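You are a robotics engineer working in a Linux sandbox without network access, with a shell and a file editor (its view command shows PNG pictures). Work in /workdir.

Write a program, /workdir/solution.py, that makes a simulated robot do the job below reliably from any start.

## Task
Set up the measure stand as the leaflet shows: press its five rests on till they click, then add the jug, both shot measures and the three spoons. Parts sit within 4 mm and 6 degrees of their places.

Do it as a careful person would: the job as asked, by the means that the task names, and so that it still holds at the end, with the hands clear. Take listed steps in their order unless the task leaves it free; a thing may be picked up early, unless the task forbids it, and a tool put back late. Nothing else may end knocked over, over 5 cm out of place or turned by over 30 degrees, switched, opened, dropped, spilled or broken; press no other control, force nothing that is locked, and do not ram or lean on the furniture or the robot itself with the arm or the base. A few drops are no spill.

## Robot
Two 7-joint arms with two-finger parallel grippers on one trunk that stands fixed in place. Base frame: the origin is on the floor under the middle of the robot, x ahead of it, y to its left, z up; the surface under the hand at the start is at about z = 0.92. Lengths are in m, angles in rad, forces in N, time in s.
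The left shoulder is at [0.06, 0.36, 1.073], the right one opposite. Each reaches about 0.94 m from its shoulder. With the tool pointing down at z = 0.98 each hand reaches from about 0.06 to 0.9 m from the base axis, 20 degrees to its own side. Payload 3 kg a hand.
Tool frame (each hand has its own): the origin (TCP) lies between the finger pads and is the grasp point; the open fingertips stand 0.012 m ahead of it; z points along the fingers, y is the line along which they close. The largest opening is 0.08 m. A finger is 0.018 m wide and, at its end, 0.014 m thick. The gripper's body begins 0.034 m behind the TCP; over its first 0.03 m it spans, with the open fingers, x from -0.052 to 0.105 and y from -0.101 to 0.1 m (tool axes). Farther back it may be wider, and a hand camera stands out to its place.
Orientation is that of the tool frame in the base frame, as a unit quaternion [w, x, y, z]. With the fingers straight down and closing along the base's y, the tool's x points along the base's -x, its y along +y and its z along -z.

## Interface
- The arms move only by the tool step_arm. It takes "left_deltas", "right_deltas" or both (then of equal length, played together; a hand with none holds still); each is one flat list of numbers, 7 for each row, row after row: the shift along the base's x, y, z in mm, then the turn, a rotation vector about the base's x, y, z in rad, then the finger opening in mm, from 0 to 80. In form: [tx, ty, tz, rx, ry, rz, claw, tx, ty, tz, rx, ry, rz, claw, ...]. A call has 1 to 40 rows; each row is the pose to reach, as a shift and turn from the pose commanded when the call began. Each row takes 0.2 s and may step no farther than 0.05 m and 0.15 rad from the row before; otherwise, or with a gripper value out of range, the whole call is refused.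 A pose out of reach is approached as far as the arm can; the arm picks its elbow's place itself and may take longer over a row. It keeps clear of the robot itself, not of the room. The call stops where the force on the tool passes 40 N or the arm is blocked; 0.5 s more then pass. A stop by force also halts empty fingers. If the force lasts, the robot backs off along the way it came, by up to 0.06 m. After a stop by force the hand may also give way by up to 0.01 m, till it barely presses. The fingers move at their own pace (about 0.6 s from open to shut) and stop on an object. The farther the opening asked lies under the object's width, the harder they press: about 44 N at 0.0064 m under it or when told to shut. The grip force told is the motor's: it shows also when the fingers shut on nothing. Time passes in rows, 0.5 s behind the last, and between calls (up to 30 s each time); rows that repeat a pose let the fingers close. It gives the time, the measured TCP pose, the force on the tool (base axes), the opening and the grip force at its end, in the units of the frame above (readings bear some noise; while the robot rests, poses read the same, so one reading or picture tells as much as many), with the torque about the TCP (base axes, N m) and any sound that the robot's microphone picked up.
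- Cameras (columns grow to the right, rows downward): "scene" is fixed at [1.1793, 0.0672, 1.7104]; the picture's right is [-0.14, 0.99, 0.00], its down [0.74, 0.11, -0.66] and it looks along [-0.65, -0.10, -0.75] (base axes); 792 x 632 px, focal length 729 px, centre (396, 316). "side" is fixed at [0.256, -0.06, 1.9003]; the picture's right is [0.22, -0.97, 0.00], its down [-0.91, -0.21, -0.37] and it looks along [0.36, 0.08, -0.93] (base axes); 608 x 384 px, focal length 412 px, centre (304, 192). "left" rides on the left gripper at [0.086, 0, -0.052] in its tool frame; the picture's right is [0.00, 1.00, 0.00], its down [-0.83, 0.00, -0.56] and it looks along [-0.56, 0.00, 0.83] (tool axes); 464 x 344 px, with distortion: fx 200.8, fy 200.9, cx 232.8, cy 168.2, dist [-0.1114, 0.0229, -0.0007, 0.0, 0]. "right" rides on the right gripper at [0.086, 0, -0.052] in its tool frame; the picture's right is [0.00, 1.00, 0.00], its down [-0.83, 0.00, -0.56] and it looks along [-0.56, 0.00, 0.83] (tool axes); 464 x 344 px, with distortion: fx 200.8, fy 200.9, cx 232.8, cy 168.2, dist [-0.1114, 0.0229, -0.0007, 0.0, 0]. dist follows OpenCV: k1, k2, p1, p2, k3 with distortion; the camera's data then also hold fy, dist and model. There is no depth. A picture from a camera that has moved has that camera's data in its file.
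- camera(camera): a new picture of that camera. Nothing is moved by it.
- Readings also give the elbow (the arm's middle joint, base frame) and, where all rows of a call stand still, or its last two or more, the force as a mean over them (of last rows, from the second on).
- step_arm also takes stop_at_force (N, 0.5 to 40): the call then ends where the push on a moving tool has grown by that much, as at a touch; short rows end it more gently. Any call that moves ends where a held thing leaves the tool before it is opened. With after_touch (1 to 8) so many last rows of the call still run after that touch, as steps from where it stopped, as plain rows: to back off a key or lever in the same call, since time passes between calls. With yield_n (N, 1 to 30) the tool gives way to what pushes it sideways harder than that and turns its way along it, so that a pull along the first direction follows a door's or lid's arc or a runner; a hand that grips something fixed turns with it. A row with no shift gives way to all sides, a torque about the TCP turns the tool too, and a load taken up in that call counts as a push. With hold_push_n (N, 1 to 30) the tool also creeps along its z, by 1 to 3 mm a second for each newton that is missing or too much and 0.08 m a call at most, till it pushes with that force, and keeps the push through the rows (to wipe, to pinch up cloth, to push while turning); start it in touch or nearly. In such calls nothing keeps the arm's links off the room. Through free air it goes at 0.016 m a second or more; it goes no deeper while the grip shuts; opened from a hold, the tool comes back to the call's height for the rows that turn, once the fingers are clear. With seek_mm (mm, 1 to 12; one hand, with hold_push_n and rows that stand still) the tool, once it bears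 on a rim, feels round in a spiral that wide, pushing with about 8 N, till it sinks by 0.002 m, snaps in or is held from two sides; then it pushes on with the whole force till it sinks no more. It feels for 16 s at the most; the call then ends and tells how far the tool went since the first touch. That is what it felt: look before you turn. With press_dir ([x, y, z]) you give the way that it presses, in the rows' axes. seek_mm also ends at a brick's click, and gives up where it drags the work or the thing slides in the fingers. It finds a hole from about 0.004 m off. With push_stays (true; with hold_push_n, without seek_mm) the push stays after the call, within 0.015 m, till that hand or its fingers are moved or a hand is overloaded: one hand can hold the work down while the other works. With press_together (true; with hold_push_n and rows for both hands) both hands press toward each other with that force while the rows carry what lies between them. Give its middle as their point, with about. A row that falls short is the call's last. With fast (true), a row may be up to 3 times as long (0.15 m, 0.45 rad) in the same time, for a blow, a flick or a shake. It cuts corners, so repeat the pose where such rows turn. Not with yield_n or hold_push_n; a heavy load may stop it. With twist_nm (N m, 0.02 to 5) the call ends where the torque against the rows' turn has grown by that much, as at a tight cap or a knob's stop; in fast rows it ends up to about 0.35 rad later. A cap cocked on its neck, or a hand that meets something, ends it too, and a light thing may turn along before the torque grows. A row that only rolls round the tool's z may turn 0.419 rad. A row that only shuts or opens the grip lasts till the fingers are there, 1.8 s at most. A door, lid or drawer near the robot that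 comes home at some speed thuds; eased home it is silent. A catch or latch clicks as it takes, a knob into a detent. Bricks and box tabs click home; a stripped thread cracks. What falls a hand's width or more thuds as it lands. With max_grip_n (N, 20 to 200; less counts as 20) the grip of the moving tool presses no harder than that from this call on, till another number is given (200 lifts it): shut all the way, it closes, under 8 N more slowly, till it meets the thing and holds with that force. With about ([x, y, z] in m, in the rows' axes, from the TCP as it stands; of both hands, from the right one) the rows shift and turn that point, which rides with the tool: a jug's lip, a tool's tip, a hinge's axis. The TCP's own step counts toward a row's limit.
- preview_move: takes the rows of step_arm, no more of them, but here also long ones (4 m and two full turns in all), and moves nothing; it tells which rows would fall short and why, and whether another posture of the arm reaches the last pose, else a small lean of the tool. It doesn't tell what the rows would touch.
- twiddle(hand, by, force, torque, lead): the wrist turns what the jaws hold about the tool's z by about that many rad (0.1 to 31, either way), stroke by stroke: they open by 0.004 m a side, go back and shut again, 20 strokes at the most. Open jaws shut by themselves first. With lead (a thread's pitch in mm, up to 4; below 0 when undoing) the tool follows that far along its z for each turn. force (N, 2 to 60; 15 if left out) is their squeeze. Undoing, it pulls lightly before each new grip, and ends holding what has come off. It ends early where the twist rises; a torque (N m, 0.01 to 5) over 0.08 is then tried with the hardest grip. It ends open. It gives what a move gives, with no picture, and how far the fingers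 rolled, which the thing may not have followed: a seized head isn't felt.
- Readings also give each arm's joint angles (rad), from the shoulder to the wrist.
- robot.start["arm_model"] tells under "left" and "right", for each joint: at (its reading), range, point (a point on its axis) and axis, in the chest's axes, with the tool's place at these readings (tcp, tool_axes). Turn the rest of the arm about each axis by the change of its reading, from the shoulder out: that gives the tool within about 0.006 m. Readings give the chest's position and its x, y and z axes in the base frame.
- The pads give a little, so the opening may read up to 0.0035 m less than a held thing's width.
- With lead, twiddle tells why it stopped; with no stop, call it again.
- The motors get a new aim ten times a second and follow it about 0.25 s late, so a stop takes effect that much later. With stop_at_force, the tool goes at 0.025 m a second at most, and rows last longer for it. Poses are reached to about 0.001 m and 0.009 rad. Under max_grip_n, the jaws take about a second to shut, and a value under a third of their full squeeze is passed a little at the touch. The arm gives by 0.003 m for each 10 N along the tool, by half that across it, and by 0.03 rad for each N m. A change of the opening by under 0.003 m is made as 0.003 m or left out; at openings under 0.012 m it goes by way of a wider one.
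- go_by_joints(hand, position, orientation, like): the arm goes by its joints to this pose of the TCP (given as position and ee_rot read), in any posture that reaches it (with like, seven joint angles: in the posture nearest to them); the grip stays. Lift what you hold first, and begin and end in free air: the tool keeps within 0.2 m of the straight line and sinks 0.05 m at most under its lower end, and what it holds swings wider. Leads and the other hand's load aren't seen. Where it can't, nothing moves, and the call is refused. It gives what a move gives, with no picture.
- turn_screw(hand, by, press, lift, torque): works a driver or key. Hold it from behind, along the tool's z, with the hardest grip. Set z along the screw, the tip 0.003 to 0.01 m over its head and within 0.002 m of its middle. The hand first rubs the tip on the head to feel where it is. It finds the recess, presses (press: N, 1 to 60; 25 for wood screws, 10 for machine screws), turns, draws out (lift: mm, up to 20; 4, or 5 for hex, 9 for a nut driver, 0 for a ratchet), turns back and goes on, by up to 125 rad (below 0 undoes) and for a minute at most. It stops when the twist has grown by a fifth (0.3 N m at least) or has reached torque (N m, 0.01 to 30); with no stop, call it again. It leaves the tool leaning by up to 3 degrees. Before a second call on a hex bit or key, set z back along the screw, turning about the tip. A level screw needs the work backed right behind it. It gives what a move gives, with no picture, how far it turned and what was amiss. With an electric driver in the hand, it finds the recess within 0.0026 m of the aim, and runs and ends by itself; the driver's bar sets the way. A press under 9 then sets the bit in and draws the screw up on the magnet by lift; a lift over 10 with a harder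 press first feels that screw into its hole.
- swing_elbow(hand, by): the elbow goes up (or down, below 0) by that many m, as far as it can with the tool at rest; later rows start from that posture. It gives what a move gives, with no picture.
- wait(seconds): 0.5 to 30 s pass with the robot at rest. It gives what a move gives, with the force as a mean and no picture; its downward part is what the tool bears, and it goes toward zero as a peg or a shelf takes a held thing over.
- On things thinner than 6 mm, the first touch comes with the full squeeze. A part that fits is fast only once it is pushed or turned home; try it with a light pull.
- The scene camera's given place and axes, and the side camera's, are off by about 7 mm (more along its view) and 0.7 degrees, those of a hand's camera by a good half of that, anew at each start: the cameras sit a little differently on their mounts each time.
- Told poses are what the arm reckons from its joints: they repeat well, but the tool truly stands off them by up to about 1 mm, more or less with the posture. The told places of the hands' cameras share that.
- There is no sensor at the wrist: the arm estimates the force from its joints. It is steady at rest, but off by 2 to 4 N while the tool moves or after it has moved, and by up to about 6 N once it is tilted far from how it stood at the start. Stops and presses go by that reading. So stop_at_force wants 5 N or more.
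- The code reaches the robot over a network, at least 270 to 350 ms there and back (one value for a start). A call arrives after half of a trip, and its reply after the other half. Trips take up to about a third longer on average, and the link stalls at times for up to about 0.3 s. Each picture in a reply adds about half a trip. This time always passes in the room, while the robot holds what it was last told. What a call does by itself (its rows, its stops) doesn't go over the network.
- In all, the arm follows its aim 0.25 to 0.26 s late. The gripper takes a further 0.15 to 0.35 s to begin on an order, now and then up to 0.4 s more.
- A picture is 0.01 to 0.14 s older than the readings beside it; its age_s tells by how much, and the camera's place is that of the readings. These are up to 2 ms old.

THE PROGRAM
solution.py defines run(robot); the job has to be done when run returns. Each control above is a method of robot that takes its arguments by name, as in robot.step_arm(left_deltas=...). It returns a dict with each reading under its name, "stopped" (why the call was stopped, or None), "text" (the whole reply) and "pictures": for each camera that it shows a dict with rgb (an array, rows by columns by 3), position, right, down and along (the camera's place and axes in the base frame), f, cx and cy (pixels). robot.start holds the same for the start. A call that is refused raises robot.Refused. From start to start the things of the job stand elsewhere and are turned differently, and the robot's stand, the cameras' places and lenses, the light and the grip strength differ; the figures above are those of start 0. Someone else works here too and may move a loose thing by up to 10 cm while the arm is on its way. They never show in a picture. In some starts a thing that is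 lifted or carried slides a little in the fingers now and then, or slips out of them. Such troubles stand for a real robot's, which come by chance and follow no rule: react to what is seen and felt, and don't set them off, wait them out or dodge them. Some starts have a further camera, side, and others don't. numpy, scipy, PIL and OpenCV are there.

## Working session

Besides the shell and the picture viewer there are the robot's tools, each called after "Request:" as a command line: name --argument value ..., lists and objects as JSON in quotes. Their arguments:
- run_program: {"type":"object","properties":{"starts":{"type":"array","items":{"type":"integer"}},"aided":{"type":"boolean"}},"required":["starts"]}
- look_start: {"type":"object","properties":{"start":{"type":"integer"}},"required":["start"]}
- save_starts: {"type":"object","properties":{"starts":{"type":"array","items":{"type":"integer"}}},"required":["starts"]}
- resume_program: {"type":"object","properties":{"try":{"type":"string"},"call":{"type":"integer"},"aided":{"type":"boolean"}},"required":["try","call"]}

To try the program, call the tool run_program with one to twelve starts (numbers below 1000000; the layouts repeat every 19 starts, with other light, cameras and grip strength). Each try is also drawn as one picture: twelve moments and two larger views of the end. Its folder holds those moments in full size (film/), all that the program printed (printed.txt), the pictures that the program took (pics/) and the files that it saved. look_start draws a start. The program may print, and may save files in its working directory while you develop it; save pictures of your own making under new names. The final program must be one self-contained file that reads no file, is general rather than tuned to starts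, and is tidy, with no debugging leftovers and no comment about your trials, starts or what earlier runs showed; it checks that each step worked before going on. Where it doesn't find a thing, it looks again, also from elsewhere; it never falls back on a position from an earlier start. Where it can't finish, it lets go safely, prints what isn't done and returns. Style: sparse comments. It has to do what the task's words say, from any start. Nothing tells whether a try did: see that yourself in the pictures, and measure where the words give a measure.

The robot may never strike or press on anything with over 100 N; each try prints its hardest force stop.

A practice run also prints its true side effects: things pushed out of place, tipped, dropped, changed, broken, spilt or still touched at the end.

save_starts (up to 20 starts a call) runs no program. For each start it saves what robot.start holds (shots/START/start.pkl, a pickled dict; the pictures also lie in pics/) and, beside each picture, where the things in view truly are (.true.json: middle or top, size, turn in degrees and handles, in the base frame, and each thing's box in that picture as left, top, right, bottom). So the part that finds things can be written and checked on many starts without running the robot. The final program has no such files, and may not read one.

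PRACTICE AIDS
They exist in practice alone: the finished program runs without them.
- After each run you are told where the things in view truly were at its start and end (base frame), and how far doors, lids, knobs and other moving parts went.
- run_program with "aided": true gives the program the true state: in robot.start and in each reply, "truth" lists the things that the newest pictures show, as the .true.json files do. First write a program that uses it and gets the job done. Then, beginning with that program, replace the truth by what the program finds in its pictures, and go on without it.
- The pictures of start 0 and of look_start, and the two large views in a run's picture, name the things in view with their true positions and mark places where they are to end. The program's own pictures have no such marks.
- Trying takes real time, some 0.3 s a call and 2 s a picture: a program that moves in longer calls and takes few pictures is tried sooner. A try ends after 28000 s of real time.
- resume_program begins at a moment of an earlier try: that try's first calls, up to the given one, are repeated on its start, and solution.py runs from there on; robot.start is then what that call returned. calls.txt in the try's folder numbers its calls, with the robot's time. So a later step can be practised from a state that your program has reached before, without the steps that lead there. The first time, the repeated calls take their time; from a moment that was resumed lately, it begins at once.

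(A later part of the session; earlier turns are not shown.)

```bash
cd /workdir && cat src/g_parts.py
```

```text
# ---------------------------------------------------------------- parts

SPOONS = ("tablespoon", "teaspoon")


@dataclasses.dataclass
class Mark:
    """A circle that shows within a window, more clearly than least, only while a part's upper (or lower) end is up."""
    ring: np.ndarray
    window: np.ndarray
    least: float
    upper: bool

    def tells_upright(self, pose, views):
        """The pose is that of the part if it were upright."""
        found = count = 0
        for view in views:
            contour = Contour(Shape([self.ring]), pose, view, 1.5)
            contour.keep(pick(view.cover([apply(pose, self.window)]), contour.uv))
            if len(contour.uv) > 3:
                gap, strength = contour.search(view, 2)
                found, count = found + (strength * np.exp(-(gap / 2) ** 2)).sum(), count + len(gap)
        return (found / (count + 10) > self.least) == self.upper


class Part:
    """One thing to put on the stand.

    symmetry is how many yaws look alike (0 for round things). lies are the turns in which it usually
    rests, the right one first, and odd_lies those that a fall may add; sides masks the directions that
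    are up in the wrong lies. It settles when let go with a lean of up to basins (degrees: the right way
    up, on a side). Its core, as a rule its first solid, is round or nearly so about the axis.
    """

    def __init__(self, name, shape, place, symmetry, grips, lies, odd_lies, sides, basins,
                 clicks=False, axis=Z, mark=None, core=None):
        self.name, self.shape, self.symmetry, self.grips = name, shape, symmetry, grips
        self.clicks, self.axis, self.mark = clicks, axis, mark
        self.place, self.sides, self.basins = shift(np.array(place) * MM), sides, np.array(basins) * DEG
        self.lies, self.odd_lies = ([self.laid(lie, shape.pivot) for lie in group] for group in (lies, odd_lies))
        self.core = core or (Shape(shape.solids[:1], shape.wires, shape.colour) if axis is Z else shape)
        self.skin = np.vstack([skin(solid, 0.005) for solid in shape.bulk])
        self.least = 0.42 if shape.colour == "glitter" else 0.5
        self.distinctness = 2 * shape.radius + 0.2 * bool(shape.colour)
        self.pose = self.last_pose = None
        self.done = self.fell = self.tamped = False
        self.seen_by, self.hunches, self.misses = [], [], []
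        self.steps = self.searches = self.slides = self.asides = self.fumbles = self.checked = 0

    def possible_lies(self):
        return self.lies + self.odd_lies * self.fell

    def laid(self, orientation, point, shape=None):
        """The part so turned, with this point over the origin and its lowest point at height 0."""
        point, corners = apply(orientation, point), apply(orientation, (shape or self.shape).corners)
        return shift(-point[0], -point[1], -corners[:, 2].min()) @ orientation

    def spins(self, symmetry=1):
        period = 2 * np.pi / symmetry
        return np.linspace(0, period, int(period * self.shape.radius / 0.005) + 1, endpoint=False)

    def yaws(self, lie):
        if abs(lie[2, 2]) < 0.9999:
            return self.spins()
        return self.spins(self.symmetry) if self.symmetry else [0.0]

    def middle(self, pose=None):
        return apply(self.pose if pose is None else pose, self.shape.middle)

    def solids(self, pose=None):
        return [apply(self.pose if pose is None else pose, solid) for solid in self.shape.bulk]

    def likenesses(self):
        return [turn(Z * yaw) for yaw in np.linspace(0, 2 * np.pi, self.symmetry or 24, endpoint=False)]

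    def astray(self, pose, stand):
        """How far a pose is from the part's place: (distance, angle). Heights are seen less well and count half."""
        places = [stand @ self.place @ likeness for likeness in self.likenesses()]
        place = min(places, key=lambda other: distance(other, pose)[1])
        angle = distance(place, pose)[1] if self.symmetry else tilt_of(inv(place) @ pose)
        return np.linalg.norm((self.middle(pose) - self.middle(place)) * [1, 1, 0.5]), angle

    def in_place(self, pose, stand, allowance=1.0):
        gone, turned = self.astray(pose, stand)
        return gone < 2.8 * MM * allowance and turned < 4.5 * DEG * allowance and not self.may_be_rolled(pose)

    def doubt(self, pose):
        """What speaks against a fallen part being where the hand has failed to find it."""
        return 0.07 * self.fell * sum(np.linalg.norm(self.middle(pose) - spot) < 0.06 for spot in self.misses)

    def may_be_rolled(self, pose):
        """A rod's roll hardly shows, and it rights itself only on the table."""
        return self.axis is Y and self.fell and pose[2, 3] > TABLE + 0.016

    def load(self, hold, width):
        """The held part and the fingers, as points in the tool frame."""
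        return np.vstack([apply(inv(hold), self.skin), finger_points(width)])

    def clear_of_palm(self, holds):
        x, y, z = np.moveaxis((self.skin[::4] - holds[:, None, :3, 3]) @ holds[:, :3, :3] / MM, -1, 0)
        return (z > np.select([np.abs(x) < 36, (x > -56) & (np.abs(y) < 22)], [-32, -43], -95)).all(1)

    def refine(self, pose, views):
        """The (agreement, pose) that fitting leads to."""
        loose = self.clicks or self.fell
        free = 15 if loose else 0.12 / self.shape.radius
        pose = fit(self.shape, pose, views, spread((free, free, 10), (5, 5, 4 if loose else 2)),
                   (7, 5, 4, 3, 2, 1.5, 1.5), self.shape.colour if self.shape.colour == "dark" else None)
        return agreement(self.shape, pose, views), pose

    def shows_in(self, view, share):
        uv = view.project(apply(self.pose, self.skin[::7]))
        return np.linalg.norm(view.pose[:3, 3] - self.middle()) < 0.25 and pick(view.clear, uv).mean() > share

    def seems_gone(self, view):
        pose = fit(self.shape, self.pose, [view], spread((0.3, 0.3, 3), (3, 3, 0.3)), (6, 4, 3, 2, 1.5))
        gone = np.linalg.norm(self.middle(pose) - self.middle())
        return self.shows_in(view, 0.45) and (agreement(self.shape, pose, [view]) < 0.25 or gone > 5 * MM)

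    def slid(self, view):
        """The held part's pose if it has slid down in the fingers or swung between them, else None."""
        def settled(pose):
            pose = fit(self.shape, pose, [view], spread(2, 1.2), (5, 4, 3, 2, 1.5),
                       self.shape.colour if self.shape.colour == "dark" else None)
            return agreement(self.shape, pose, [view]), pose

        closing, pivot = view.tool[:3, 1], apply(view.tool, Z * 0.006)
        down = unit(np.cross(closing, np.cross(closing, Z)))
        aside = np.cross(closing, down)
        slides = np.array([down * a + aside * b for a in range(-2, 5, 2) for b in range(-4, 5, 2)]) * MM
        step = min(0.004 / self.shape.radius, 0.12)
        poses = [turn(closing * angle, pivot) @ shift(down * depth) @ self.pose
                 for depth in (0, 0.007, 0.014, 0.021) for angle in np.arange(-12, 13) * step]
        unmoved = settled(self.pose)
        moved = max((settled(pose) for _, pose in sweep(self.shape, poses, [view], slides)[:5]), key=first)
        gone, turned = np.linalg.norm(self.middle(moved[1]) - self.middle()), distance(moved[1], self.pose)[1]
        if moved[0] > max(unmoved[0] + 0.12, 0.38) and (gone > 5.5 * MM or turned > 12 * DEG):
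            return moved[1]
        return None

    def polish(self, found, views):
        """Tries other leans and heights than those found."""
        lean = min(0.009 / self.shape.radius, 0.3)
        for _ in range(3):
            middle = self.middle(found[1])
            changes = [turn(axis * angle, middle) for axis in found[1][:3, :3].T for angle in (lean, -lean)]
            changes += [shift(Z * 0.004), shift(-Z * 0.003), np.eye(4)]
            other = max((self.refine(change @ found[1], views) for change in changes), key=first)
            gain, found = other[0] - found[0], max(found, other, key=first)
            if gain < 0.02:
                break
        return found

    def around(self, spot, views, ground, radius, close=False):
        """The best (agreement, pose) near a spot, in any lie and yaw."""
        levels, starts = ground.levels(spot, 0.024, 0.022), []
        slides = disc(radius, max(2 * MM, radius / 8), levels - levels[0])
        for lie in self.possible_lies():
            poses = [shift(*spot[:2], TABLE + levels[0]) @ turn(Z * yaw) @ lie for yaw in self.yaws(lie)]
            starts += sweep(self.shape, poses, views, slides)[:1 + 2 * close]
        best = max(starts, key=first)[0]
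        found = max((self.refine(pose, views) for score, pose in starts if score >= min(0.6 * best, best)), key=first)
        if self.clicks and (close or 0.3 < found[0] < 0.7):
            found = self.polish(found, views)
        return found if ground.height(self.middle(found[1])) < 0.028 else (0, found[1])

    def tumbled(self, guess, views, space, radius):
        """The best (agreement, pose) near a guess, for a part that may lie on other things any way up."""
        core, along = self.core, guess[:3, :3] @ self.axis
        ways = directions(min(0.01 / core.radius, 0.4))
        if self.shape.colour == "dark":
            ways = ways[ways[:, 2] > 0]
        if self.axis is not Z:
            ways = ways[(np.abs(ways[:, 2]) < 0.028 / core.radius) & (ways @ along > np.cos(0.06 / core.radius))]
        turns = [self.laid(swing(along, way) @ guess, core.middle, core) for way in ways]
        starts = []
        for tile in apply(guess, core.middle) + disc(radius, 0.021):
            levels = space.levels(tile, core.radius, 0.05)
            poses = [shift(*tile[:2], TABLE + levels[0]) @ pose for pose in turns]
            starts += sweep(core, poses, views, disc(0.012, 0.003, levels - levels[0]))[:2]
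        found = []
        for _, pose in sorted(starts, key=first, reverse=True)[:14]:
            pose = fit(core, pose, views, spread(15, 4), (6, 4, 3, 2))
            if self.symmetry:
                spins = {2: self.spins(), 1: np.array([0, 0.5, -0.5]), 0: np.arange(12) * np.pi / 6}[self.axis.argmax()]
                spun = [pose @ turn(self.axis * angle, core.middle) for angle in spins]
                pose = sweep(self.shape, spun, views, disc(0.002, 0.002, (-0.002, 0, 0.002)))[0][1]
            found.append(self.refine(pose, views))
        return max((self.polish(one, views) for one in sorted(found, key=first)[-3:]), key=first)

    def locate(self, views, ground, space):
        """The best (agreement, pose) close to where the part is thought to be."""
        found = self.refine(self.pose, views)
        if self.axis is Y:
            found = self.end_for_end(found, views)
        if found[0] < 0.75 or self.clicks:
            found = max(found, self.around(apply(self.pose, self.shape.pivot), views, ground, 0.012, True), key=first)
        if found[0] < 0.7 and self.fell:
            found = max(self.polish(found, views), self.tumbled(found[1], views, space, 0), key=first)
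        if self.fell and self.odd_lies:
            found = self.right_way_round(found, views, ground, space)
        return self.on_its_rim(found, ground)

    def end_for_end(self, found, views):
        """A rod fits nearly as well reversed or shifted along itself."""
        twins = [found[1], found[1] @ turn(Z * np.pi, self.shape.middle)]
        starts = sweep(self.shape, twins, views, np.outer(np.arange(-0.03, 0.031, 0.003), found[1][:3, 1]))
        return max(found, *(self.refine(pose, views) for _, pose in starts), key=first)

    def face_down(self, pose):
        return self.name in SPOONS and pose[2, 2] < -0.9

    def on_its_rim(self, found, ground):
        """Levels a spoon that lies face down on the ground. Its dome mirrors that and shows little outline."""
        score, pose = found
        rim = apply(pose, self.shape.pivot)
        floor = TABLE + ground.height(rim)
        if not self.face_down(pose) or abs(rim[2] - floor) > 6 * MM:
            return found
        pose = turn(pose[:3, 1] * np.arctan(pose[2, 0] / pose[2, 2]), rim) @ pose
        return score + 0.12, shift(Z * (floor - apply(pose, self.core.corners)[:, 2].min())) @ pose

    def right_way_round(self, found, views, ground, space):
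        """Decides between a pose and its upturned twin, whose outline is much the same."""
        def plausibility(one):
            points = apply(one[1], self.core.corners)
            floating, sunk = space.room(points, 1), -ground.room(points, 0)
            return one[0] - 0.2 * (ramp(floating, 0.004, 0.012) + ramp(sunk, 0.004, 0.012))

        upturn = turn(Y * np.pi, self.shape.pivot if self.symmetry else self.shape.middle)
        twins = [found, self.refine(found[1] @ upturn, views)]
        if self.mark and abs(found[1][2, 2]) > 0.8:
            over, upright = sorted(twins, key=lambda one: one[1][2, 2])
            height = ground.room(apply(upright[1], self.core.corners), 0)
            if self.name in SPOONS and abs(height) < 5 * MM:
                return upright
            return upright if height > -7 * MM and self.mark.tells_upright(upright[1], views) else over
        return max(twins, key=plausibility if self.symmetry else lambda one: one[1][:3, 2] @ self.pose[:3, 2])

    def sightings(self, views, ground):
        """Where in the views the part may be, as (agreement, pose)."""
        if self.clicks:
            score = cv2.GaussianBlur(colour_map(views, self.shape.colour, TABLE + 0.02), (0, 0), 2.5)
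            seeds, radius = peaks(score * (ground.heights < 0.028), 0.028, 0.4, 8), 0.022
        else:
            score = np.max([outline_map(self.shape, lie, views) for lie in self.possible_lies()], 0)
            if self.shape.colour == "glitter":
                score *= cv2.GaussianBlur(colour_map(views, "glitter", TABLE + 0.01), (0, 0), 3)
            seeds, radius = peaks(score * ground.open, 0.02, 0.06, 6), 0.006
        found = [self.around(seed, nearest_views(views, seed), ground, radius) for seed in seeds]
        return [self.on_its_rim(one, ground) for one in found]


def nearest_views(views, point, count=3):
    """The views that show this point best."""
    def cost(view):
        near = point + np.vstack([circle(20, 0, n=6), circle(20, 30, n=6)])
        return np.linalg.norm(view.pose[:3, 3] - point) + 1 - pick(view.clear, view.project(near)).mean()

    return sorted(views, key=cost)[:count]


class Grips:
    """A family of tool poses in a part's frame, with their costs (sizes in mm and degrees).

    Each seat is a point, the way in and the line of closing; the pads' deepest corner goes past
    the point by the bite. Only exact grips hold a part well enough to put it in its place. The
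    fingers come from straight above, to the grip itself or to one that is shifted by the lead.
    """

    def __init__(self, seats, width, opening, bites, pitches, rolls=(0,), cost=0.0, exact=True, lead=(0, 0, 0)):
        self.width, self.opening, self.exact, self.lead = width * MM, opening * MM, exact, np.array(lead) * MM
        frames = []
        for point, way_in, closing in seats:
            frames.append(shift(np.array(point) * MM))
            frames[-1][:3, :3] = np.c_[np.cross(closing, way_in), closing, way_in]
        holds, costs = [], []
        for (rank, bite), pitch, roll, flip in itertools.product(enumerate(bites), pitches, rolls, (0, np.pi)):
            tip = 12 * np.cos(pitch * DEG) + 9 * abs(np.sin(pitch * DEG))
            holds.append(turn(X * roll * DEG) @ shift(Z * (bite - tip) * MM) @ turn(Y * pitch * DEG) @ turn(Z * flip))
            costs.append(cost + 0.8 * rank + (roll / 12) ** 2 + abs(pitch) / 60)
        self.poses = (np.array(frames)[:, None] @ np.array(holds)).reshape(-1, 4, 4)
        self.costs = np.tile(costs, len(frames))


def both_ways(*angles):
    return sorted({sign * angle for angle in angles for sign in (1, -1)}, key=abs)


def round_grips(up, diameter, height, bites):
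    """Grips from the upper end of a round part; up is the vertical in the part's frame."""
    lines = [turn(Z * (np.arctan2(up[1], up[0]) + a * DEG))[:3, 1] for a in np.arange(0, 180, 7.5)]
    seats = [((0, 0, height), -Z, line) if up[2] > 0 else ((0, 0, 0), Z, line) for line in lines]
    return [Grips(seats[::2], diameter, diameter + spare, bites, both_ways(0, 12, 24), cost=cost, exact=up[2] > 0)
            for spare, cost in ((13, 0), (7, 1))] + [
        Grips(seats, diameter, diameter + 11, (min(bites[0], 15),), both_ways(30, 35, 42), exact=False),
        Grips(seats[::2], diameter, diameter + 11, (11, 8), both_ways(0, 20), both_ways(14, 24), 3, False)]


def loose_grips(up, points, closing, width, bites, rolls=(0,), cost=0):
    """Grips from above along this line of closing, for a part that lies any way up."""
    seats = [(point, unit(np.cross(closing, np.cross(closing, up))), closing) for point in points]
    return [Grips(seats, width, width + spare, bites, both_ways(0, 10, 20, 26, 31, 36), rolls, cost + tight, False)
            for spare, tight in ((12, 0), (6, 1))]


def lying_grips(up, diameter, heights):
    """Across a round part that lies on its side."""
    across = turn(Z * np.arctan2(up[1], up[0]))[:3, 1]
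    return loose_grips(up, [(0, 0, height) for height in heights], across, diameter, (6.3, 5, 3.7))


def fork_grips(up):
    return [Grips([((0, 0, 37.9), -Z, Y)], 5.8, 18, (11,), both_ways(0, 10, 20))] + lying_grips(up, 16.9, (15, 22, 8))


def cup_grips(diameter, height, bites):
    """A short cup that lies on its side may also be taken by its two ends."""
    def grips(up):
        found = round_grips(up, diameter, height, bites) + lying_grips(up, diameter, (height / 2, height - 7))
        if abs(up[2]) < 0.5 and height < 60:
            found += loose_grips(up, [(0, 0, height / 2)], Z, height, (6.3, 3.7), cost=3)
        return found

    return grips


def handle_rest_grips(up):
    side, along = Y * np.sign(up[1] + 1e-9), (0, 9, -9, 18, -18, 30, -30)
    flat = [(7 * side + (x, 0, 17), -side, Z) for x in along[:5]]
    boss = [(away * side + (0, 0, 33.9), -Z, -np.cross(side, Z)) for away in (9.7, 11.5)]
    return [Grips([((0, 0, 33.9), -Z, Y)], 14, 26, (17, 14), both_ways(0, 10, 20)),
            Grips(flat, 33.9, 46, (12, 8, 5), both_ways(0, 12, 24), exact=False),
            Grips(flat, 33.9, 41, (12, 8, 5), both_ways(0, 12, 24), both_ways(0, 11), cost=1, exact=False),
            Grips(boss, 28, 33, (5.2,), (62, 67, 72), exact=False),
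            *loose_grips(up, [(x, 0, 15) for x in along], Y, 14, (0, -5), both_ways(0, 15))]


def spoon_grips(radius, depth):
    """The handle by its edges, or by its faces if it lies on edge; a spoon that lies face down also by its dome."""
    def grips(up):
        handle = [(0, radius + along, depth - 0.7) for along in (12.5, 17, 22, 32, 42, 52, 62)]
        dome = [((0, 0, depth - 1.8), Z, turn(Z * a * DEG)[:3, 0]) for a in (0, 20, -20)]
        found = [Grips([(point, -Z, X) for point in handle[:3]], 14.6, 23, (8, 6.3, 4.6),
                       both_ways(0, 6, 12), both_ways(0, 5, 8, 11, 14, 17))]
        found += loose_grips(up, handle, X, 14.6, (8, 5), both_ways(0, 15))
        if abs(up[0]) > 0.25:
            top = unit(up * (X + Z))
            faces = [(point, -top, np.cross(Y, top)) for point in handle]
            found += [Grips(faces, 1.4, opening, (4, 1, -2), both_ways(0, 15), both_ways(0, 15, 22, 30), cost, False)
                      for opening, cost in ((24, 0), (17, 1))]
        if up[2] < -0.9:
            found += [Grips(dome, 2 * radius, 2 * radius + spare, (0,), (0,), cost=cost, exact=False)
                      for spare, cost in ((11, 3), (6, 4))]
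            found.append(Grips([(point, Z, X) for point in handle[3:]], 14.6, 26, (8, 6, 4.5, 3.3),
                               both_ways(40, 47), cost=-2, exact=False))
        return found

    return grips


def bar_spoon_grips(up):
    """The shaft; to roll it over, the disc at its end."""
    top = unit(up * (X + Z))
    found = [Grips([((0, along, 0), -Z, X)], 3.6, 18, (7, 5), both_ways(0, 8), both_ways(0, 12), abs(along) / 20)
             for along in (5, -20, 30)]
    found += [Grips([((0, along, 0), -top, np.cross(Y, top))], 3.6, 18, (7, 4.5), (0,), both_ways(0, 15),
                    abs(along) / 15, False) for along in (5, -20, 30, -45, 60)]
    end = ((0, 135.8, 0) + top * 12.8, -top, Y)
    return found + [Grips([end], 2, 14, (8.5,), both_ways(15, 28, 35), cost=2, exact=False)]


def jug_grips(up):
    """Pinches of the wall's fourteen flats, clear of the handle and the spout; a lying jug also by its handle."""
    wall = [turn(Z * flat * np.pi / 7) @ shift(47.2, 0, 108) @ turn(Y * 6.5 * DEG)
            for flat in (-2, -1, 0, 1, 2, 5, 6, 7, 8, 9)]
    seats = [(w[:3, 3], -w[:3, 2], w[:3, 0]) for w in wall]
    found = [Grips(seats[1:-1], 2.5, 20, (24,), both_ways(0, 12), lead=Z * 26)]
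    if up[2] < 0.95:
        found.append(Grips(seats, 2.5, 30, (24, 20), both_ways(0, 14, 22, 28), exact=False, lead=Z * 32))
    if up[2] < 0.5:
        found += loose_grips(up, [(0, 74, 99), (0, 70, 27.4)], Z, 11.8, (8, 5), cost=2)
    return found


def make_parts():
    """The parts in the leaflet's order."""
    upright, side, over = np.eye(4), turn(X * np.pi / 2), turn(Y * np.pi)
    on_its_handle = turn(-X * 28 * DEG)
    toppled = [turn(X * tilt * DEG) @ turn(Z * roll * DEG) for tilt in (83, 69, 96) for roll in (117, -117)]

    def fork(peg):
        lies = [upright] + [side @ turn(Z * roll * DEG) for roll in (0, 45, 90, 135)]
        return Part("fork rest", fork_shape(), (*peg, STAND_TOP), 2, fork_grips, lies, [], X + Y, (4, 15), True)

    def cup(name, peg, radius, height, bites):
        return Part(name, cup_shape(radius, height), (*peg, STAND_TOP), 0, cup_grips(2 * radius, height, bites),
                    [upright, turn(X * 22 * DEG), side], [over], X + Y, (35, 10), True,
                    mark=Mark(circle(3.3, height), circle(radius - 2.2, height), 0.17, False))

    def spoon(name, peg, radius, depth, length, height, dip):
        shape = spoon_shape(radius, depth, length)
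        dome = shape.pivot + (shape.pivot - shape.solids[0]) * (1 - 2 / radius)
        on_edge = [turn(-X * 0.65 * dip * DEG) @ turn(Y * roll * DEG) for roll in (71, -71)]
        return Part(name, shape, (*peg, height), 1, spoon_grips(radius, depth), [turn(-X * dip * DEG)],
                    [over, *on_edge], Z, (88, 0), mark=Mark(circle(radius - 0.3, depth), dome, 0.44, True))

    def measure(name, height, bites, basins, floor, upper):
        return Part(name, measure_shape(height), (*RINGS[name][:2], STAND_TOP), 0, cup_grips(36.7, height, bites),
                    [upright], [side], X + Y, basins, mark=Mark(circle(17.6, floor), circle(16.1, height), 0.17, upper))

    return [
        fork(PEGS[0]),
        fork(PEGS[1]),
        Part("handle rest", handle_rest_shape(), (14, -75, STAND_TOP), 2, handle_rest_grips,
             [upright, side], [over], Y, (4, 55), True, X),
        cup("small cup", PEGS[5], 16.4, 21, (16, 12, 9)),
        cup("large cup", PEGS[4], 21.4, 18, (13.5, 10.5, 8)),
        spoon("tablespoon", PEGS[4], 19.9, 21, 89.8, 23.3, 12.4),
        spoon("teaspoon", PEGS[5], 13.9, 14, 83.8, 30.2, 9.1),
        Part("bar spoon", bar_spoon_shape(), (-52, -0.5, 40.1), 1, bar_spoon_grips,
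             [turn(X * 1.4 * DEG)], [], X + Z, (88, 0), axis=Y),
        measure("single measure", 26.3, (15, 12), (30, 20), 1, True),
        measure("double measure", 76.3, (26, 18), (8, 45), 51.8, False),
        Part("jug", jug_shape(), (*RINGS["jug"][:2], STAND_TOP), 1, jug_grips,
             [upright], [on_its_handle, *toppled], X + Y + Z, (10, 0),
             core=Shape([circle(51, 108)], [loop(circle(48.6, 108), Z, -1)], "dark", [circle(38, 0)])),
    ]
```

```bash
cd /workdir && cat src/j_job.py; cat /tmp/t1.py; cat dev/dv.py dev/t_tum.py dev/ed.py build.sh
```

```text
# ---------------------------------------------------------------- handling

class Job(Bench):
    def planner(self, part, *without, avoid=()):
        """The arm that has just looked at the part is preferred."""
        arms = [(arm, 1.5 * (part.seen_by[-1:] not in ([], [arm]))) for arm in self.arms]
        return Planner(self.space(part, *without), self.stand, self.board, arms, avoid)

    def make_room(self, part, step):
        """Transfers that clear away something which keeps the part from this kind of step."""
        others = [other for other in self.known(part) if not (other.done and other.clicks) and other.asides < 2]
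        if not step(self.planner(part, *others), part, part.pose):
            return []
        for other in sorted(others, key=lambda other: -np.linalg.norm(other.middle() - part.middle())):
            rest = [one for one in others if one is not other]
            if rest and step(self.planner(part, *rest), part, part.pose):
                others = rest
        return cheapest(plan for other in others
                        for plan in self.planner(other, avoid=[part.middle(), other.middle()]).moves(other, other.pose))

    def choose(self, part):
        """The next step for a part, or for a neighbour that is in its way."""
        transfers, pushes = [Planner.advances, Planner.moves], [Planner.shoves, Planner.drags, Planner.stirs]
        for step in pushes + transfers if part.fell and part.fumbles % 4 == 3 else transfers + pushes:
            planner = self.planner(part, avoid=[part.middle()] * (step is Planner.moves))
            for plan in step(planner, part, part.pose) or self.make_room(part, step):
                return plan
        part.seen_by = []
        part.misses.append(part.middle())
        for arm in self.arms:
            arm.shunned.clear()
        raise Trouble("there is no room to take hold of it")

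    def check_reach(self, plan):
        part, arm = plan.part, plan.arm
        grasp = part.pose @ plan.hold
        space = self.space()
        way = space.route(arm, arm.pose, space.above(grasp @ shift(plan.lead), 0.035))
        legs = [[*way[:-1:4], way[-1], grasp]]
        if plan.goal is not None:
            space, load, seat = self.space(part), part.load(plan.hold, plan.width), plan.goal @ plan.hold
            way = space.route(arm, grasp, space.above(seat, 0.012, load), load)
            legs.append([*legs[0], *way[:-1:4], way[-1], seat])
        for leg in legs:
            if not arm.can_follow(leg):
                if abs(arm.reading("joint angles")[2]) < 0.7:
                    arm.shunned += [leg[-1]] * 3
                self.get_ready(arm, 0.7)
                raise Trouble(f"the {arm.hand} arm cannot go that way")

    def approach(self, plan):
        """Brings the open fingers down round the part, if it is still where it was seen."""
        part, arm = plan.part, plan.arm
        grasp, space = part.pose @ plan.hold, self.space()
        near = shift(Z * 0.008) @ grasp @ shift(plan.lead)
        hover = space.above(near, max(0.027 - np.linalg.norm(plan.lead), 0))
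        part.seen_by, part.done = [], False
        self.travel(arm, hover, space, plan.opening)
        confirmed = any(np.linalg.norm(spot - part.middle()) < 4 * MM for spot in part.misses)
        if not confirmed and part.seems_gone(*self.unhidden([self.rig.look(arm.hand)], part)):
            arm.shunned.append(grasp)
            part.misses.append(part.middle())
            raise Trouble("it is not where it was")
        self.moves, part.fumbles = self.moves + 1, part.fumbles + 1
        arm.settle(hover)
        if arm.touch(near, 8) < 3 * MM:
            arm.settle(near)
            if arm.touch(grasp, 8) < 2.5 * MM:
                return arm.settle(grasp)
            arm.move(near, speed=0.02)
        arm.shunned.append(grasp)
        arm.move(hover, speed=0.02)
        raise Trouble("the fingers met something on the way down")

    def withdraw(self, plan, opening):
        arm = plan.arm
        arm.set_fingers(opening)
        out = arm.pose @ shift(plan.lead)
        arm.move(out, self.space().above(out, 0.02), speed=0.015)

    def tamp(self, part):
        """Pushes down on a rest that sits on its peg but may not be fast."""
        part.tamped = True
        for plan in self.planner(part).tamps(part, part.pose)[:1]:
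            self.get_ready(plan.arm)
            self.approach(plan)
            plan.arm.touch(shift(-Z * 0.012) @ plan.arm.pose, 7)
            plan.arm.push(30)
            plan.arm.relax()
            self.withdraw(plan, plan.opening)

    def shove(self, plan):
        part, arm = plan.part, plan.arm
        way = unit(part.middle(plan.outcome) - part.middle())
        self.approach(plan)
        if plan.on_top:
            arm.touch(shift(-Z * 0.028) @ arm.pose, 6)
            arm.move(shift(-Z * 1.5 * MM) @ arm.pose)
        arm.touch(shift(way * 0.024) @ arm.pose, 8)
        part.pose, part.fumbles = plan.outcome, 0
        arm.move(shift(-way * 0.002) @ arm.pose)
        self.withdraw(plan, plan.opening)

    def transfer(self, plan):
        part, arm = plan.part, plan.arm
        self.approach(plan)
        if part.face_down(part.pose) and plan.width > 0.02:
            # Only the very foot of a dome gives a hold.
            arm.touch(shift(-Z * 4 * MM) @ arm.pose, 6)
            plan.hold = inv(part.pose) @ arm.pose
        arm.set_fingers(0)
        if arm.empty or not plan.width - 4 * MM < arm.gap < max(plan.width + 4 * MM, plan.opening - 9 * MM):
            arm.shunned.append(arm.pose)
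            part.misses.append(part.middle())
            self.withdraw(plan, plan.opening)
            raise Trouble("the fingers missed it")
        arm.loaded, part.tamped, part.misses, part.fumbles = True, False, [], 0
        try:
            self.deliver(plan)
        except Trouble:
            part.fell = True
            self.put_aside(plan)
            raise
        finally:
            self.withdraw(plan, max(plan.opening * (not part.done), arm.gap + 0.009))

    def carry(self, plan):
        """Brings the held part over its goal."""
        part, arm = plan.part, plan.arm
        space, load = self.space(part), part.load(plan.hold, plan.width)
        self.travel(arm, space.above(plan.goal @ plan.hold, 0.012, load), space, 0, load)

    def check_hold(self, plan):
        """Makes sure that the part sits in the fingers as it was taken; gives the view."""
        part, view = plan.part, self.rig.look(plan.arm.hand)
        part.pose = view.tool @ inv(plan.hold)
        pose = part.slid(view) if part.slides < 3 else None
        if pose is not None:
            plan.hold = inv(pose) @ view.tool
            part.slides += 1
            raise Trouble("it slid in the fingers")
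        return view

    def deliver(self, plan):
        part, arm = plan.part, plan.arm
        self.carry(plan)
        view = self.check_hold(plan)
        if plan.final:
            places = inv(self.stand) @ [plan.goal, plan.outcome]
            if not self.follow_stand([view]):
                raise Trouble("the stand is not where it was")
            plan.goal, plan.outcome = self.stand @ places
        seat = plan.goal @ plan.hold
        over = at_height(seat, arm.pose[2, 3])
        arm.move(over)
        arm.settle(over)
        if plan.final and part.clicks:
            self.press(plan, seat)
            part.done = True
        elif self.set_down(arm, seat) > (8 if part.name in RINGS else 5.5) * MM and plan.final:
            self.check_hold(plan)
            self.ease_in(plan, seat)
        part.pose = plan.outcome
        part.fell &= not plan.final

    def ease_in(self, plan, seat):
        """Finds the way in for a part that has come down on the edge of its ring or notch."""
        arm = plan.arm
        if plan.part.name in RINGS:
            arm.push(8, seek_mm=4)
            return arm.relax()
        clear = arm.pose[2, 3] + 0.004
        for aside in (-2, 2, -3.5, 3.5, 0):
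            beside = shift(self.stand[:3, 0] * aside * MM) @ seat
            arm.move(at_height(arm.pose, clear), at_height(beside, clear))
            arm.settle(at_height(beside, clear))
            if self.set_down(arm, beside) < 5 * MM:
                return

    def press(self, plan, seat):
        """Feels for the peg where the rest does not slide onto it, then pushes till it clicks."""
        arm, rig = plan.arm, self.rig
        rig.clicked = False
        for _ in range(2):
            short = arm.touch(seat, 7)
            if short > 4 * MM and not rig.clicked:
                self.check_hold(plan)
                if short > 0.013:
                    plan.hold = inv(plan.goal) @ shift(Z * (short - 0.004)) @ seat
                    raise Trouble("it touched down too soon")
                arm.push(12)
            if arm.pose[2, 3] > seat[2, 3] + 4 * MM and not rig.clicked:
                arm.push(30, seek_mm=4)
            if not rig.clicked:
                arm.push(30)
            arm.relax()
            if not rig.clicked:
                arm.move(*[shift(-Z * 0.018) @ arm.pose] * 3, arm.pose, speed=0.002, stop_at_force=33)
                arm.relax()
            if rig.clicked:
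                return
            over = at_height(seat, arm.pose[2, 3] + 0.014)
            arm.move(at_height(arm.pose, over[2, 3]), over)
            arm.settle(over)
        raise Trouble("it did not click")

    @staticmethod
    def set_down(arm, seat):
        return arm.touch(shift(-Z * 1.5 * MM) @ seat, 6)

    def put_aside(self, plan):
        """Sets a part that cannot go on down on the table; one that has fallen is lost."""
        part, arm = plan.part, plan.arm
        part.pose = arm.pose @ inv(plan.hold)
        if not arm.loaded:
            return self.lose(part)
        try:
            for aside in self.planner(part).moves(part, part.pose, [plan])[:1]:
                self.carry(aside)
                self.set_down(arm, aside.goal @ plan.hold)
                part.pose = aside.outcome
                return
        except Trouble as trouble:
            print(f"While putting the {part.name} aside: {trouble}")
        part.pose = arm.pose @ inv(plan.hold)
        lowering = shift(Z * (TABLE - apply(part.pose, part.skin)[:, 2].min()))
        self.lose(part)
        if arm.loaded:
            self.set_down(arm, lowering @ arm.pose)

    def advance(self, part):
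        """Does the next thing that the part needs."""
        unsought = [other for other in self.parts if other.pose is None and not other.searches]
        if self.stand_lost:
            self.find_stand(self.nearest_arm(self.stand[:3, 3]))
        elif unsought or part.pose is None:
            self.find_missing([*unsought, part][0])
        elif not part.seen_by:
            plans = not self.on_stand(part.middle()) and self.planner(part).advances(part, part.pose)
            self.examine(part, plans[0].arm if plans else self.nearest_arm(part.middle()))
        elif part.clicks and not part.tamped and part.in_place(part.pose, self.stand, 2.5):
            self.tamp(part)
        elif part.in_place(part.pose, self.stand, 1.4 if part.clicks else 1):
            part.done = True
        else:
            plan = self.choose(part)
            if plan.arm not in plan.part.seen_by:
                return self.examine(plan.part, plan.arm)
            self.get_ready(plan.arm)
            self.check_reach(plan)
            if plan.goal is None:
                return self.shove(plan)
            self.transfer(plan)
            plan.part.asides += plan.part is not part
            if plan.final and not part.done:
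                self.examine(part, plan.arm)

    def mind_pops(self):
        """A pop means that a rest near the hand has come loose."""
        for spot, part in itertools.product(self.rig.pops, self.parts):
            if part.clicks and part.done and np.linalg.norm(part.middle() - spot) < 0.09:
                part.done, part.tamped, part.seen_by = False, False, []
        self.rig.pops.clear()

    def inspect(self):
        arm = self.nearest_arm(self.stand[:3, 3])
        views = self.stand_views(arm)
        if not self.follow_stand(views):
            self.find_stand(arm)
            views = self.stand_views(arm)
        for part in self.parts:
            if not part.clicks:
                self.recheck(part, nearest_views(self.unhidden(views, part), part.middle(), 4), 0.35, 1.1)

    def work(self):
        for arm in self.arms:
            self.find_stand(arm, calibrate=True)
        self.take_stock()
        inspected = None
        while True:
            part = next((part for part in self.parts if not part.done), None)
            if part is None and inspected == self.moves:
                return
            if part is None:
                inspected = self.moves
                self.inspect()
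                continue
            part.steps += 1
            if part.searches > 3 or part.steps > 60:
                reason = "is not to be found" if part.pose is None else "will not go in its place"
                raise Trouble(f"the {part.name} {reason}")
            try:
                self.advance(part)
            except Trouble as trouble:
                print(f"The {part.name}: {trouble}")
            self.mind_pops()
            if part.done:
                for arm in self.arms:
                    arm.shunned.clear()
                for other in self.parts:
                    other.asides = 0


def run(robot):
    job = Job(robot)
    try:
        job.work()
    except Trouble as trouble:
        print(f"Stopped: {trouble}")
    for arm in job.arms:
        try:
            job.park(arm)
        except Trouble as trouble:
            print(f"While clearing the {arm.hand} hand: {trouble}")
    left = [part.name for part in job.parts if not part.done]
    print("Not done: " + ", ".join(left) if left else "The stand is set up.")
import sys; sys.path.insert(0,'/workdir/dev')
from t_tum import *
run='027_start149'
S=shots(run)
tr=np.array([0.567,0.213,0.923]); ims=[]
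for idx in (list(range(13,27)),list(range(30,57))):
    V=views(run,idx); j=restore(S[idx[-1]+2]); part=j.parts[6]; part.pose=None
    for sc,p in part.sightings(V,j.ground()):
        print('%.2f'%sc,ps(p),'d %.0f'%(np.linalg.norm((part.middle(p)-tr)[:2])*1000),j.overlaps(part,p))
    NV=nearest_views(V,np.array([.582,.18,.92]),3)
    sc,p=part.around(np.array([.582,.18,.92]),NV,j.ground(),0.006)
    t=shift(.582,.18,.92)@turn(Z*21*DEG)@part.lies[0]; s2,p2=part.refine(t,NV); print('around %.2f'%sc,ps(p),'truth %.2f'%s2,ps(p2),j.overlaps(part,p2))
    ims+=[show(v,[(part.shape,p)],size=(440,400),pad=35) for v in NV]
    print([(q.name,q.pose is not None and q.middle().round(3).tolist()) for q in j.parts])
grid(ims,3,'/workdir/v/a.png',1)
import sys; sys.path.insert(0,'/workdir/dev')
from sol import *
from vw import load, grid
def mkviews(S,mounts=None):
    mounts=mounts or {'left':np.eye(4),'right':np.eye(4)}
    V=[]
    for s in S:
        T=np.eye(4); T[:3,:3]=s['R']; T[:3,3]=s['tcp']
        V.append(View(s,s['hand'],T,s.get('gap',0.08),mounts))
    return V
def show(view,items,sc=3,crop=True,pad=12,gam=1.0,size=None,base=None):
    im=(np.clip((view.rgb if base is None else np.dstack([base]*3))*0.85,0,1)**gam*255).astype('uint8').copy()
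    im[~view.clear]=(im[~view.clear]*0.7+np.array([0,0,70])).astype('uint8')
    C=[Contour(s,p,view) for s,p in items]
    uv=np.vstack([c.uv for c in C]) if C else np.zeros((0,2))
    x0,y0,x1,y1=0,0,*SIZE
    if crop and len(uv):
        x0,y0=np.maximum(uv.min(0).astype(int)-pad,0); x1,y1=np.minimum(uv.max(0).astype(int)+pad,SIZE)
    if size: sc=min(size[0]/(x1-x0),size[1]/(y1-y0))
    im=cv2.resize(im[y0:y1,x0:x1],None,fx=sc,fy=sc,interpolation=cv2.INTER_CUBIC)
    for p in uv: cv2.circle(im,tuple(np.round(((p-[x0,y0]+0.5)*sc-0.5)*8).astype(int)),8,(255,0,255),-1,cv2.LINE_AA,3)
    return im
def fitshape(make,p0,obs,free=None,iters=6,calib=False,reaches=(3,3,2,2,1.5,1.5),pw=0.02,colour=None):
    """obs: list of [pose,views,slack]; shape params by finite differences on nearest contour"""
    from scipy.spatial import cKDTree
    p=dict(p0); keys=free or list(p); priors=[o[0] for o in obs]
    for reach in reaches:
        sh=make(**p); alt=[make(**{**p,k:p[k]+0.2}) for k in keys]
        n=len(keys); N=n+6*len(obs)+12; A=np.zeros((N,N)); b=np.zeros(N)
        A[:n,:n]+=np.eye(n)*pw; b[:n]-=pw*np.array([p[k]-p0[k] for k in keys])
        mounts=obs[0][1][0].mounts
        for j,h in enumerate(HANDS):
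            a=n+6*len(obs)+6*j; st=spread(.5,5)**-2.0*(1 if calib else 1e9)
            A[a:a+6,a:a+6]+=np.diag(st); b[a:a+6]-=st*offset(np.eye(4),mounts[h])*calib
        res=[]
        for i,(pose,views,slack) in enumerate(obs):
            a=n+6*i; A[a:a+6,a:a+6]+=np.diag(slack**-2.0); b[a:a+6]-=slack**-2.0*offset(priors[i],pose)
            for v in views:
                c=Contour(sh,pose,v,2.0)
                if len(c.uv)<4: continue
                g,s=c.search(v,reach,colour); w=s**2/(1+(g/(0.45*reach))**2)**2
                J=np.zeros((len(g),N))
                for k,al in enumerate(alt):
                    c2=Contour(al,pose,v,0.5)
                    d,ix=cKDTree(np.c_[c2.points*2000,c2.normal*3]).query(np.c_[c.points*2000,c.normal*3])
                    J[:,k]=((c2.uv[ix]-c.uv)*c.normal).sum(1)/0.2*(d<2)
                J[:,a:a+6]=np.c_[np.cross(c.points-pose[:3,3],c.pull),c.pull]
                m=n+6*len(obs)+6*HANDS.index(v.hand)
                J[:,m:m+6]=-np.c_[np.cross(c.seen,c.pull_seen),c.pull_seen]
                A+=(J.T*w)@J; b+=(J.T*w)@g; res.append((np.sum(w*g*g),np.sum(w),len(w)))
        st=np.linalg.solve(A,b)
        for k,key in enumerate(keys): p[key]+=st[k]
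        for i,o in enumerate(obs): o[0]=nudge(o[0],st[n+6*i:n+6*i+6])
        if calib:
            for j,h in enumerate(HANDS):
                a=n+6*len(obs)+6*j; mounts[h]=mounts[h]@nudge(np.eye(4),st[a:a+6])
    r=np.sum(res,0); print('rms',np.sqrt(r[0]/r[1]).round(3),'w',(r[1]/r[2]).round(2),{k:round(float(p[k]),2) for k in keys})
    return p
def ps(T): return '%s yaw %.1f tilt %.1f'%(np.round(T[:3,3]*1000,1),yaw_of(T)/DEG,tilt_of(T)/DEG)
def pm(m): return {h:(np.round(offset(np.eye(4),m[h])[:3]/DEG,2).tolist(),np.round(m[h][:3,3]*1000,2).tolist()) for h in m}
def raw(run,idx,n=4,sc=1,crop=None):
    S=load(run); ims=[S[i]['rgb'] if crop is None else S[i]['rgb'][crop[1]:crop[3],crop[0]:crop[2]] for i in idx]
    grid(ims,n,'/workdir/v/a.png',sc)
import glob as _g
def loadrun(f):
    import pickle
    S=pickle.load(open(f,'rb')); mounts={k:v.copy() for k,v in S[-1]['mounts'].items()}
    V=mkviews(S,mounts)
    for v,s in zip(V,S): v.tag=s.get('tag'); v.truth=s.get('truth'); v.stand=s.get('stand')
    return V
def mosaic(V,h,step=0.0015):
    L=[v.from_above(v.rgb,TABLE+h) for v in V]
    im=sum(a*w[...,None] for a,w in L)/(sum(w for _,w in L)[...,None]+1e-3)
    return (np.clip(im*0.85,0,1)*255).astype('uint8')[::-1,::-1]
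from vw import dec
_cache={}
def shots(run,lo=0,hi=None):
    import pickle
    if run not in _cache: _cache[run]=pickle.load(open(_g.glob(f'/workdir/runs/{run}*/shots.pkl')[0],'rb'))
    return _cache[run]
def view(run,i,mounts=None):
    """i as in the log: #i is the i-th picture (1-based)"""
    s=dec([shots(run)[i-1]])[0]; v=mkviews([s],mounts or {k:m.copy() for k,m in s['mounts'].items()})[0]; v.s=s; return v
def views(run,idx,mounts=None):
    mounts=mounts or {k:m.copy() for k,m in shots(run)[idx[-1]-1]['mounts'].items()}
    return [view(run,i,mounts) for i in idx]
def pics(run,idx,n=4,sc=0.8,crop=None):
    ims=[]
    for i in idx:
        im=dec([shots(run)[i-1]])[0]['rgb'].copy()
        if crop: im=im[crop[1]:crop[3],crop[0]:crop[2]].copy()
        cv2.putText(im,str(i),(5,20),0,0.6,(255,0,255),2); ims.append(im)
    grid(ims,n,'/workdir/v/a.png',sc)
import sys,time; sys.path.insert(0,'/workdir/dev'); sys.path.insert(0,'/workdir')
from dv import *
from tn import TN
import pickle
class FakeRobot: start=pickle.load(open('/workdir/shots/0/start.pkl','rb'))
def restore(s):
    j=Job(FakeRobot); j.stand,j.anchor,j.board=s['stand'],s['anchor'],s['board']
    for p,(pose,done) in zip(j.parts,s['parts']): p.pose,p.done=pose,done
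    return j
def desc(pl):
    if pl.goal is None: return '%s%s(%.1f)'%('DRAG' if pl.on_top else 'SHOVE',pl.arm.hand[0],pl.cost)
    a=pl.part.pose@pl.hold; b=pl.goal@pl.hold
    return '%s %s%s(%.1f w%d l%d>%d r%d)'%(pl.part.name,'F' if pl.final else 'M',pl.arm.hand[0],pl.cost,pl.width*1000,tilt_of(a@DOWN)/DEG,tilt_of(b@DOWN)/DEG,distance(pl.goal,pl.outcome)[1]/DEG)
def case(a):
    run,k,idx=a; V=views(run,idx); j=restore(V[0].s); part=j.parts[k]; part.fell=True
    t=[t for s in V for t in s.s['truth'] if t['name']==TN[part.name]][0]
    guess=part.pose if part.pose is not None else j.stand@part.place
    part.pose=None
    guess=shift(np.array(t['centre'])+[0.015,-0.02,0]-part.middle(guess))@guess
    W=[v.without([],[(STAND,j.stand),*((o.shape,o.pose) for o in j.known())]) for v in V]
    t0=time.time(); sc,pose=part.tumbled(guess,W,j.space(),0.05); part.pose=pose; t1=time.time()
    sc2,pose=part.locate(j.unhidden(V,part),j.ground(),j.space(part)); part.pose=pose
    try: pl=desc(j.choose(part))
    except Trouble as e: pl=e
    print(run,part.name,'%.2f %.2f'%(sc,sc2),np.round((part.middle()-t['centre'])*1000),'tilt %.0f/%d'%(tilt_of(pose)/DEG,t['tilt']),'%.0fs %.0fs'%(t1-t0,time.time()-t1),pl,flush=True)
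    return [show(v,[(part.shape,pose)],size=(440,300),pad=25) for v in V[:3]]
if __name__=='__main__':
    from multiprocessing import Pool
    C=eval(sys.argv[1])
    grid(sum(Pool(2).map(case,C,1),[]),3,'/workdir/v/a.png',1)
def _p(f): return '/workdir/'+(f if '.' in f else 'src/'+f+'.py')
def sub(f,a,b):
    f=_p(f); s=open(f).read(); assert s.count(a)==1,(f,a,s.count(a)); open(f,'w').write(s.replace(a,b))
def between(f,a,b,new):
    f=_p(f); s=open(f).read(); i=s.index(a); k=s.index(b,i) if b else len(s); open(f,'w').write(s[:i]+new+s[k:])
#!/bin/bash
cd /workdir; cat src/[a-z]_*.py > solution.py; cp solution.py dev/sol.py
```

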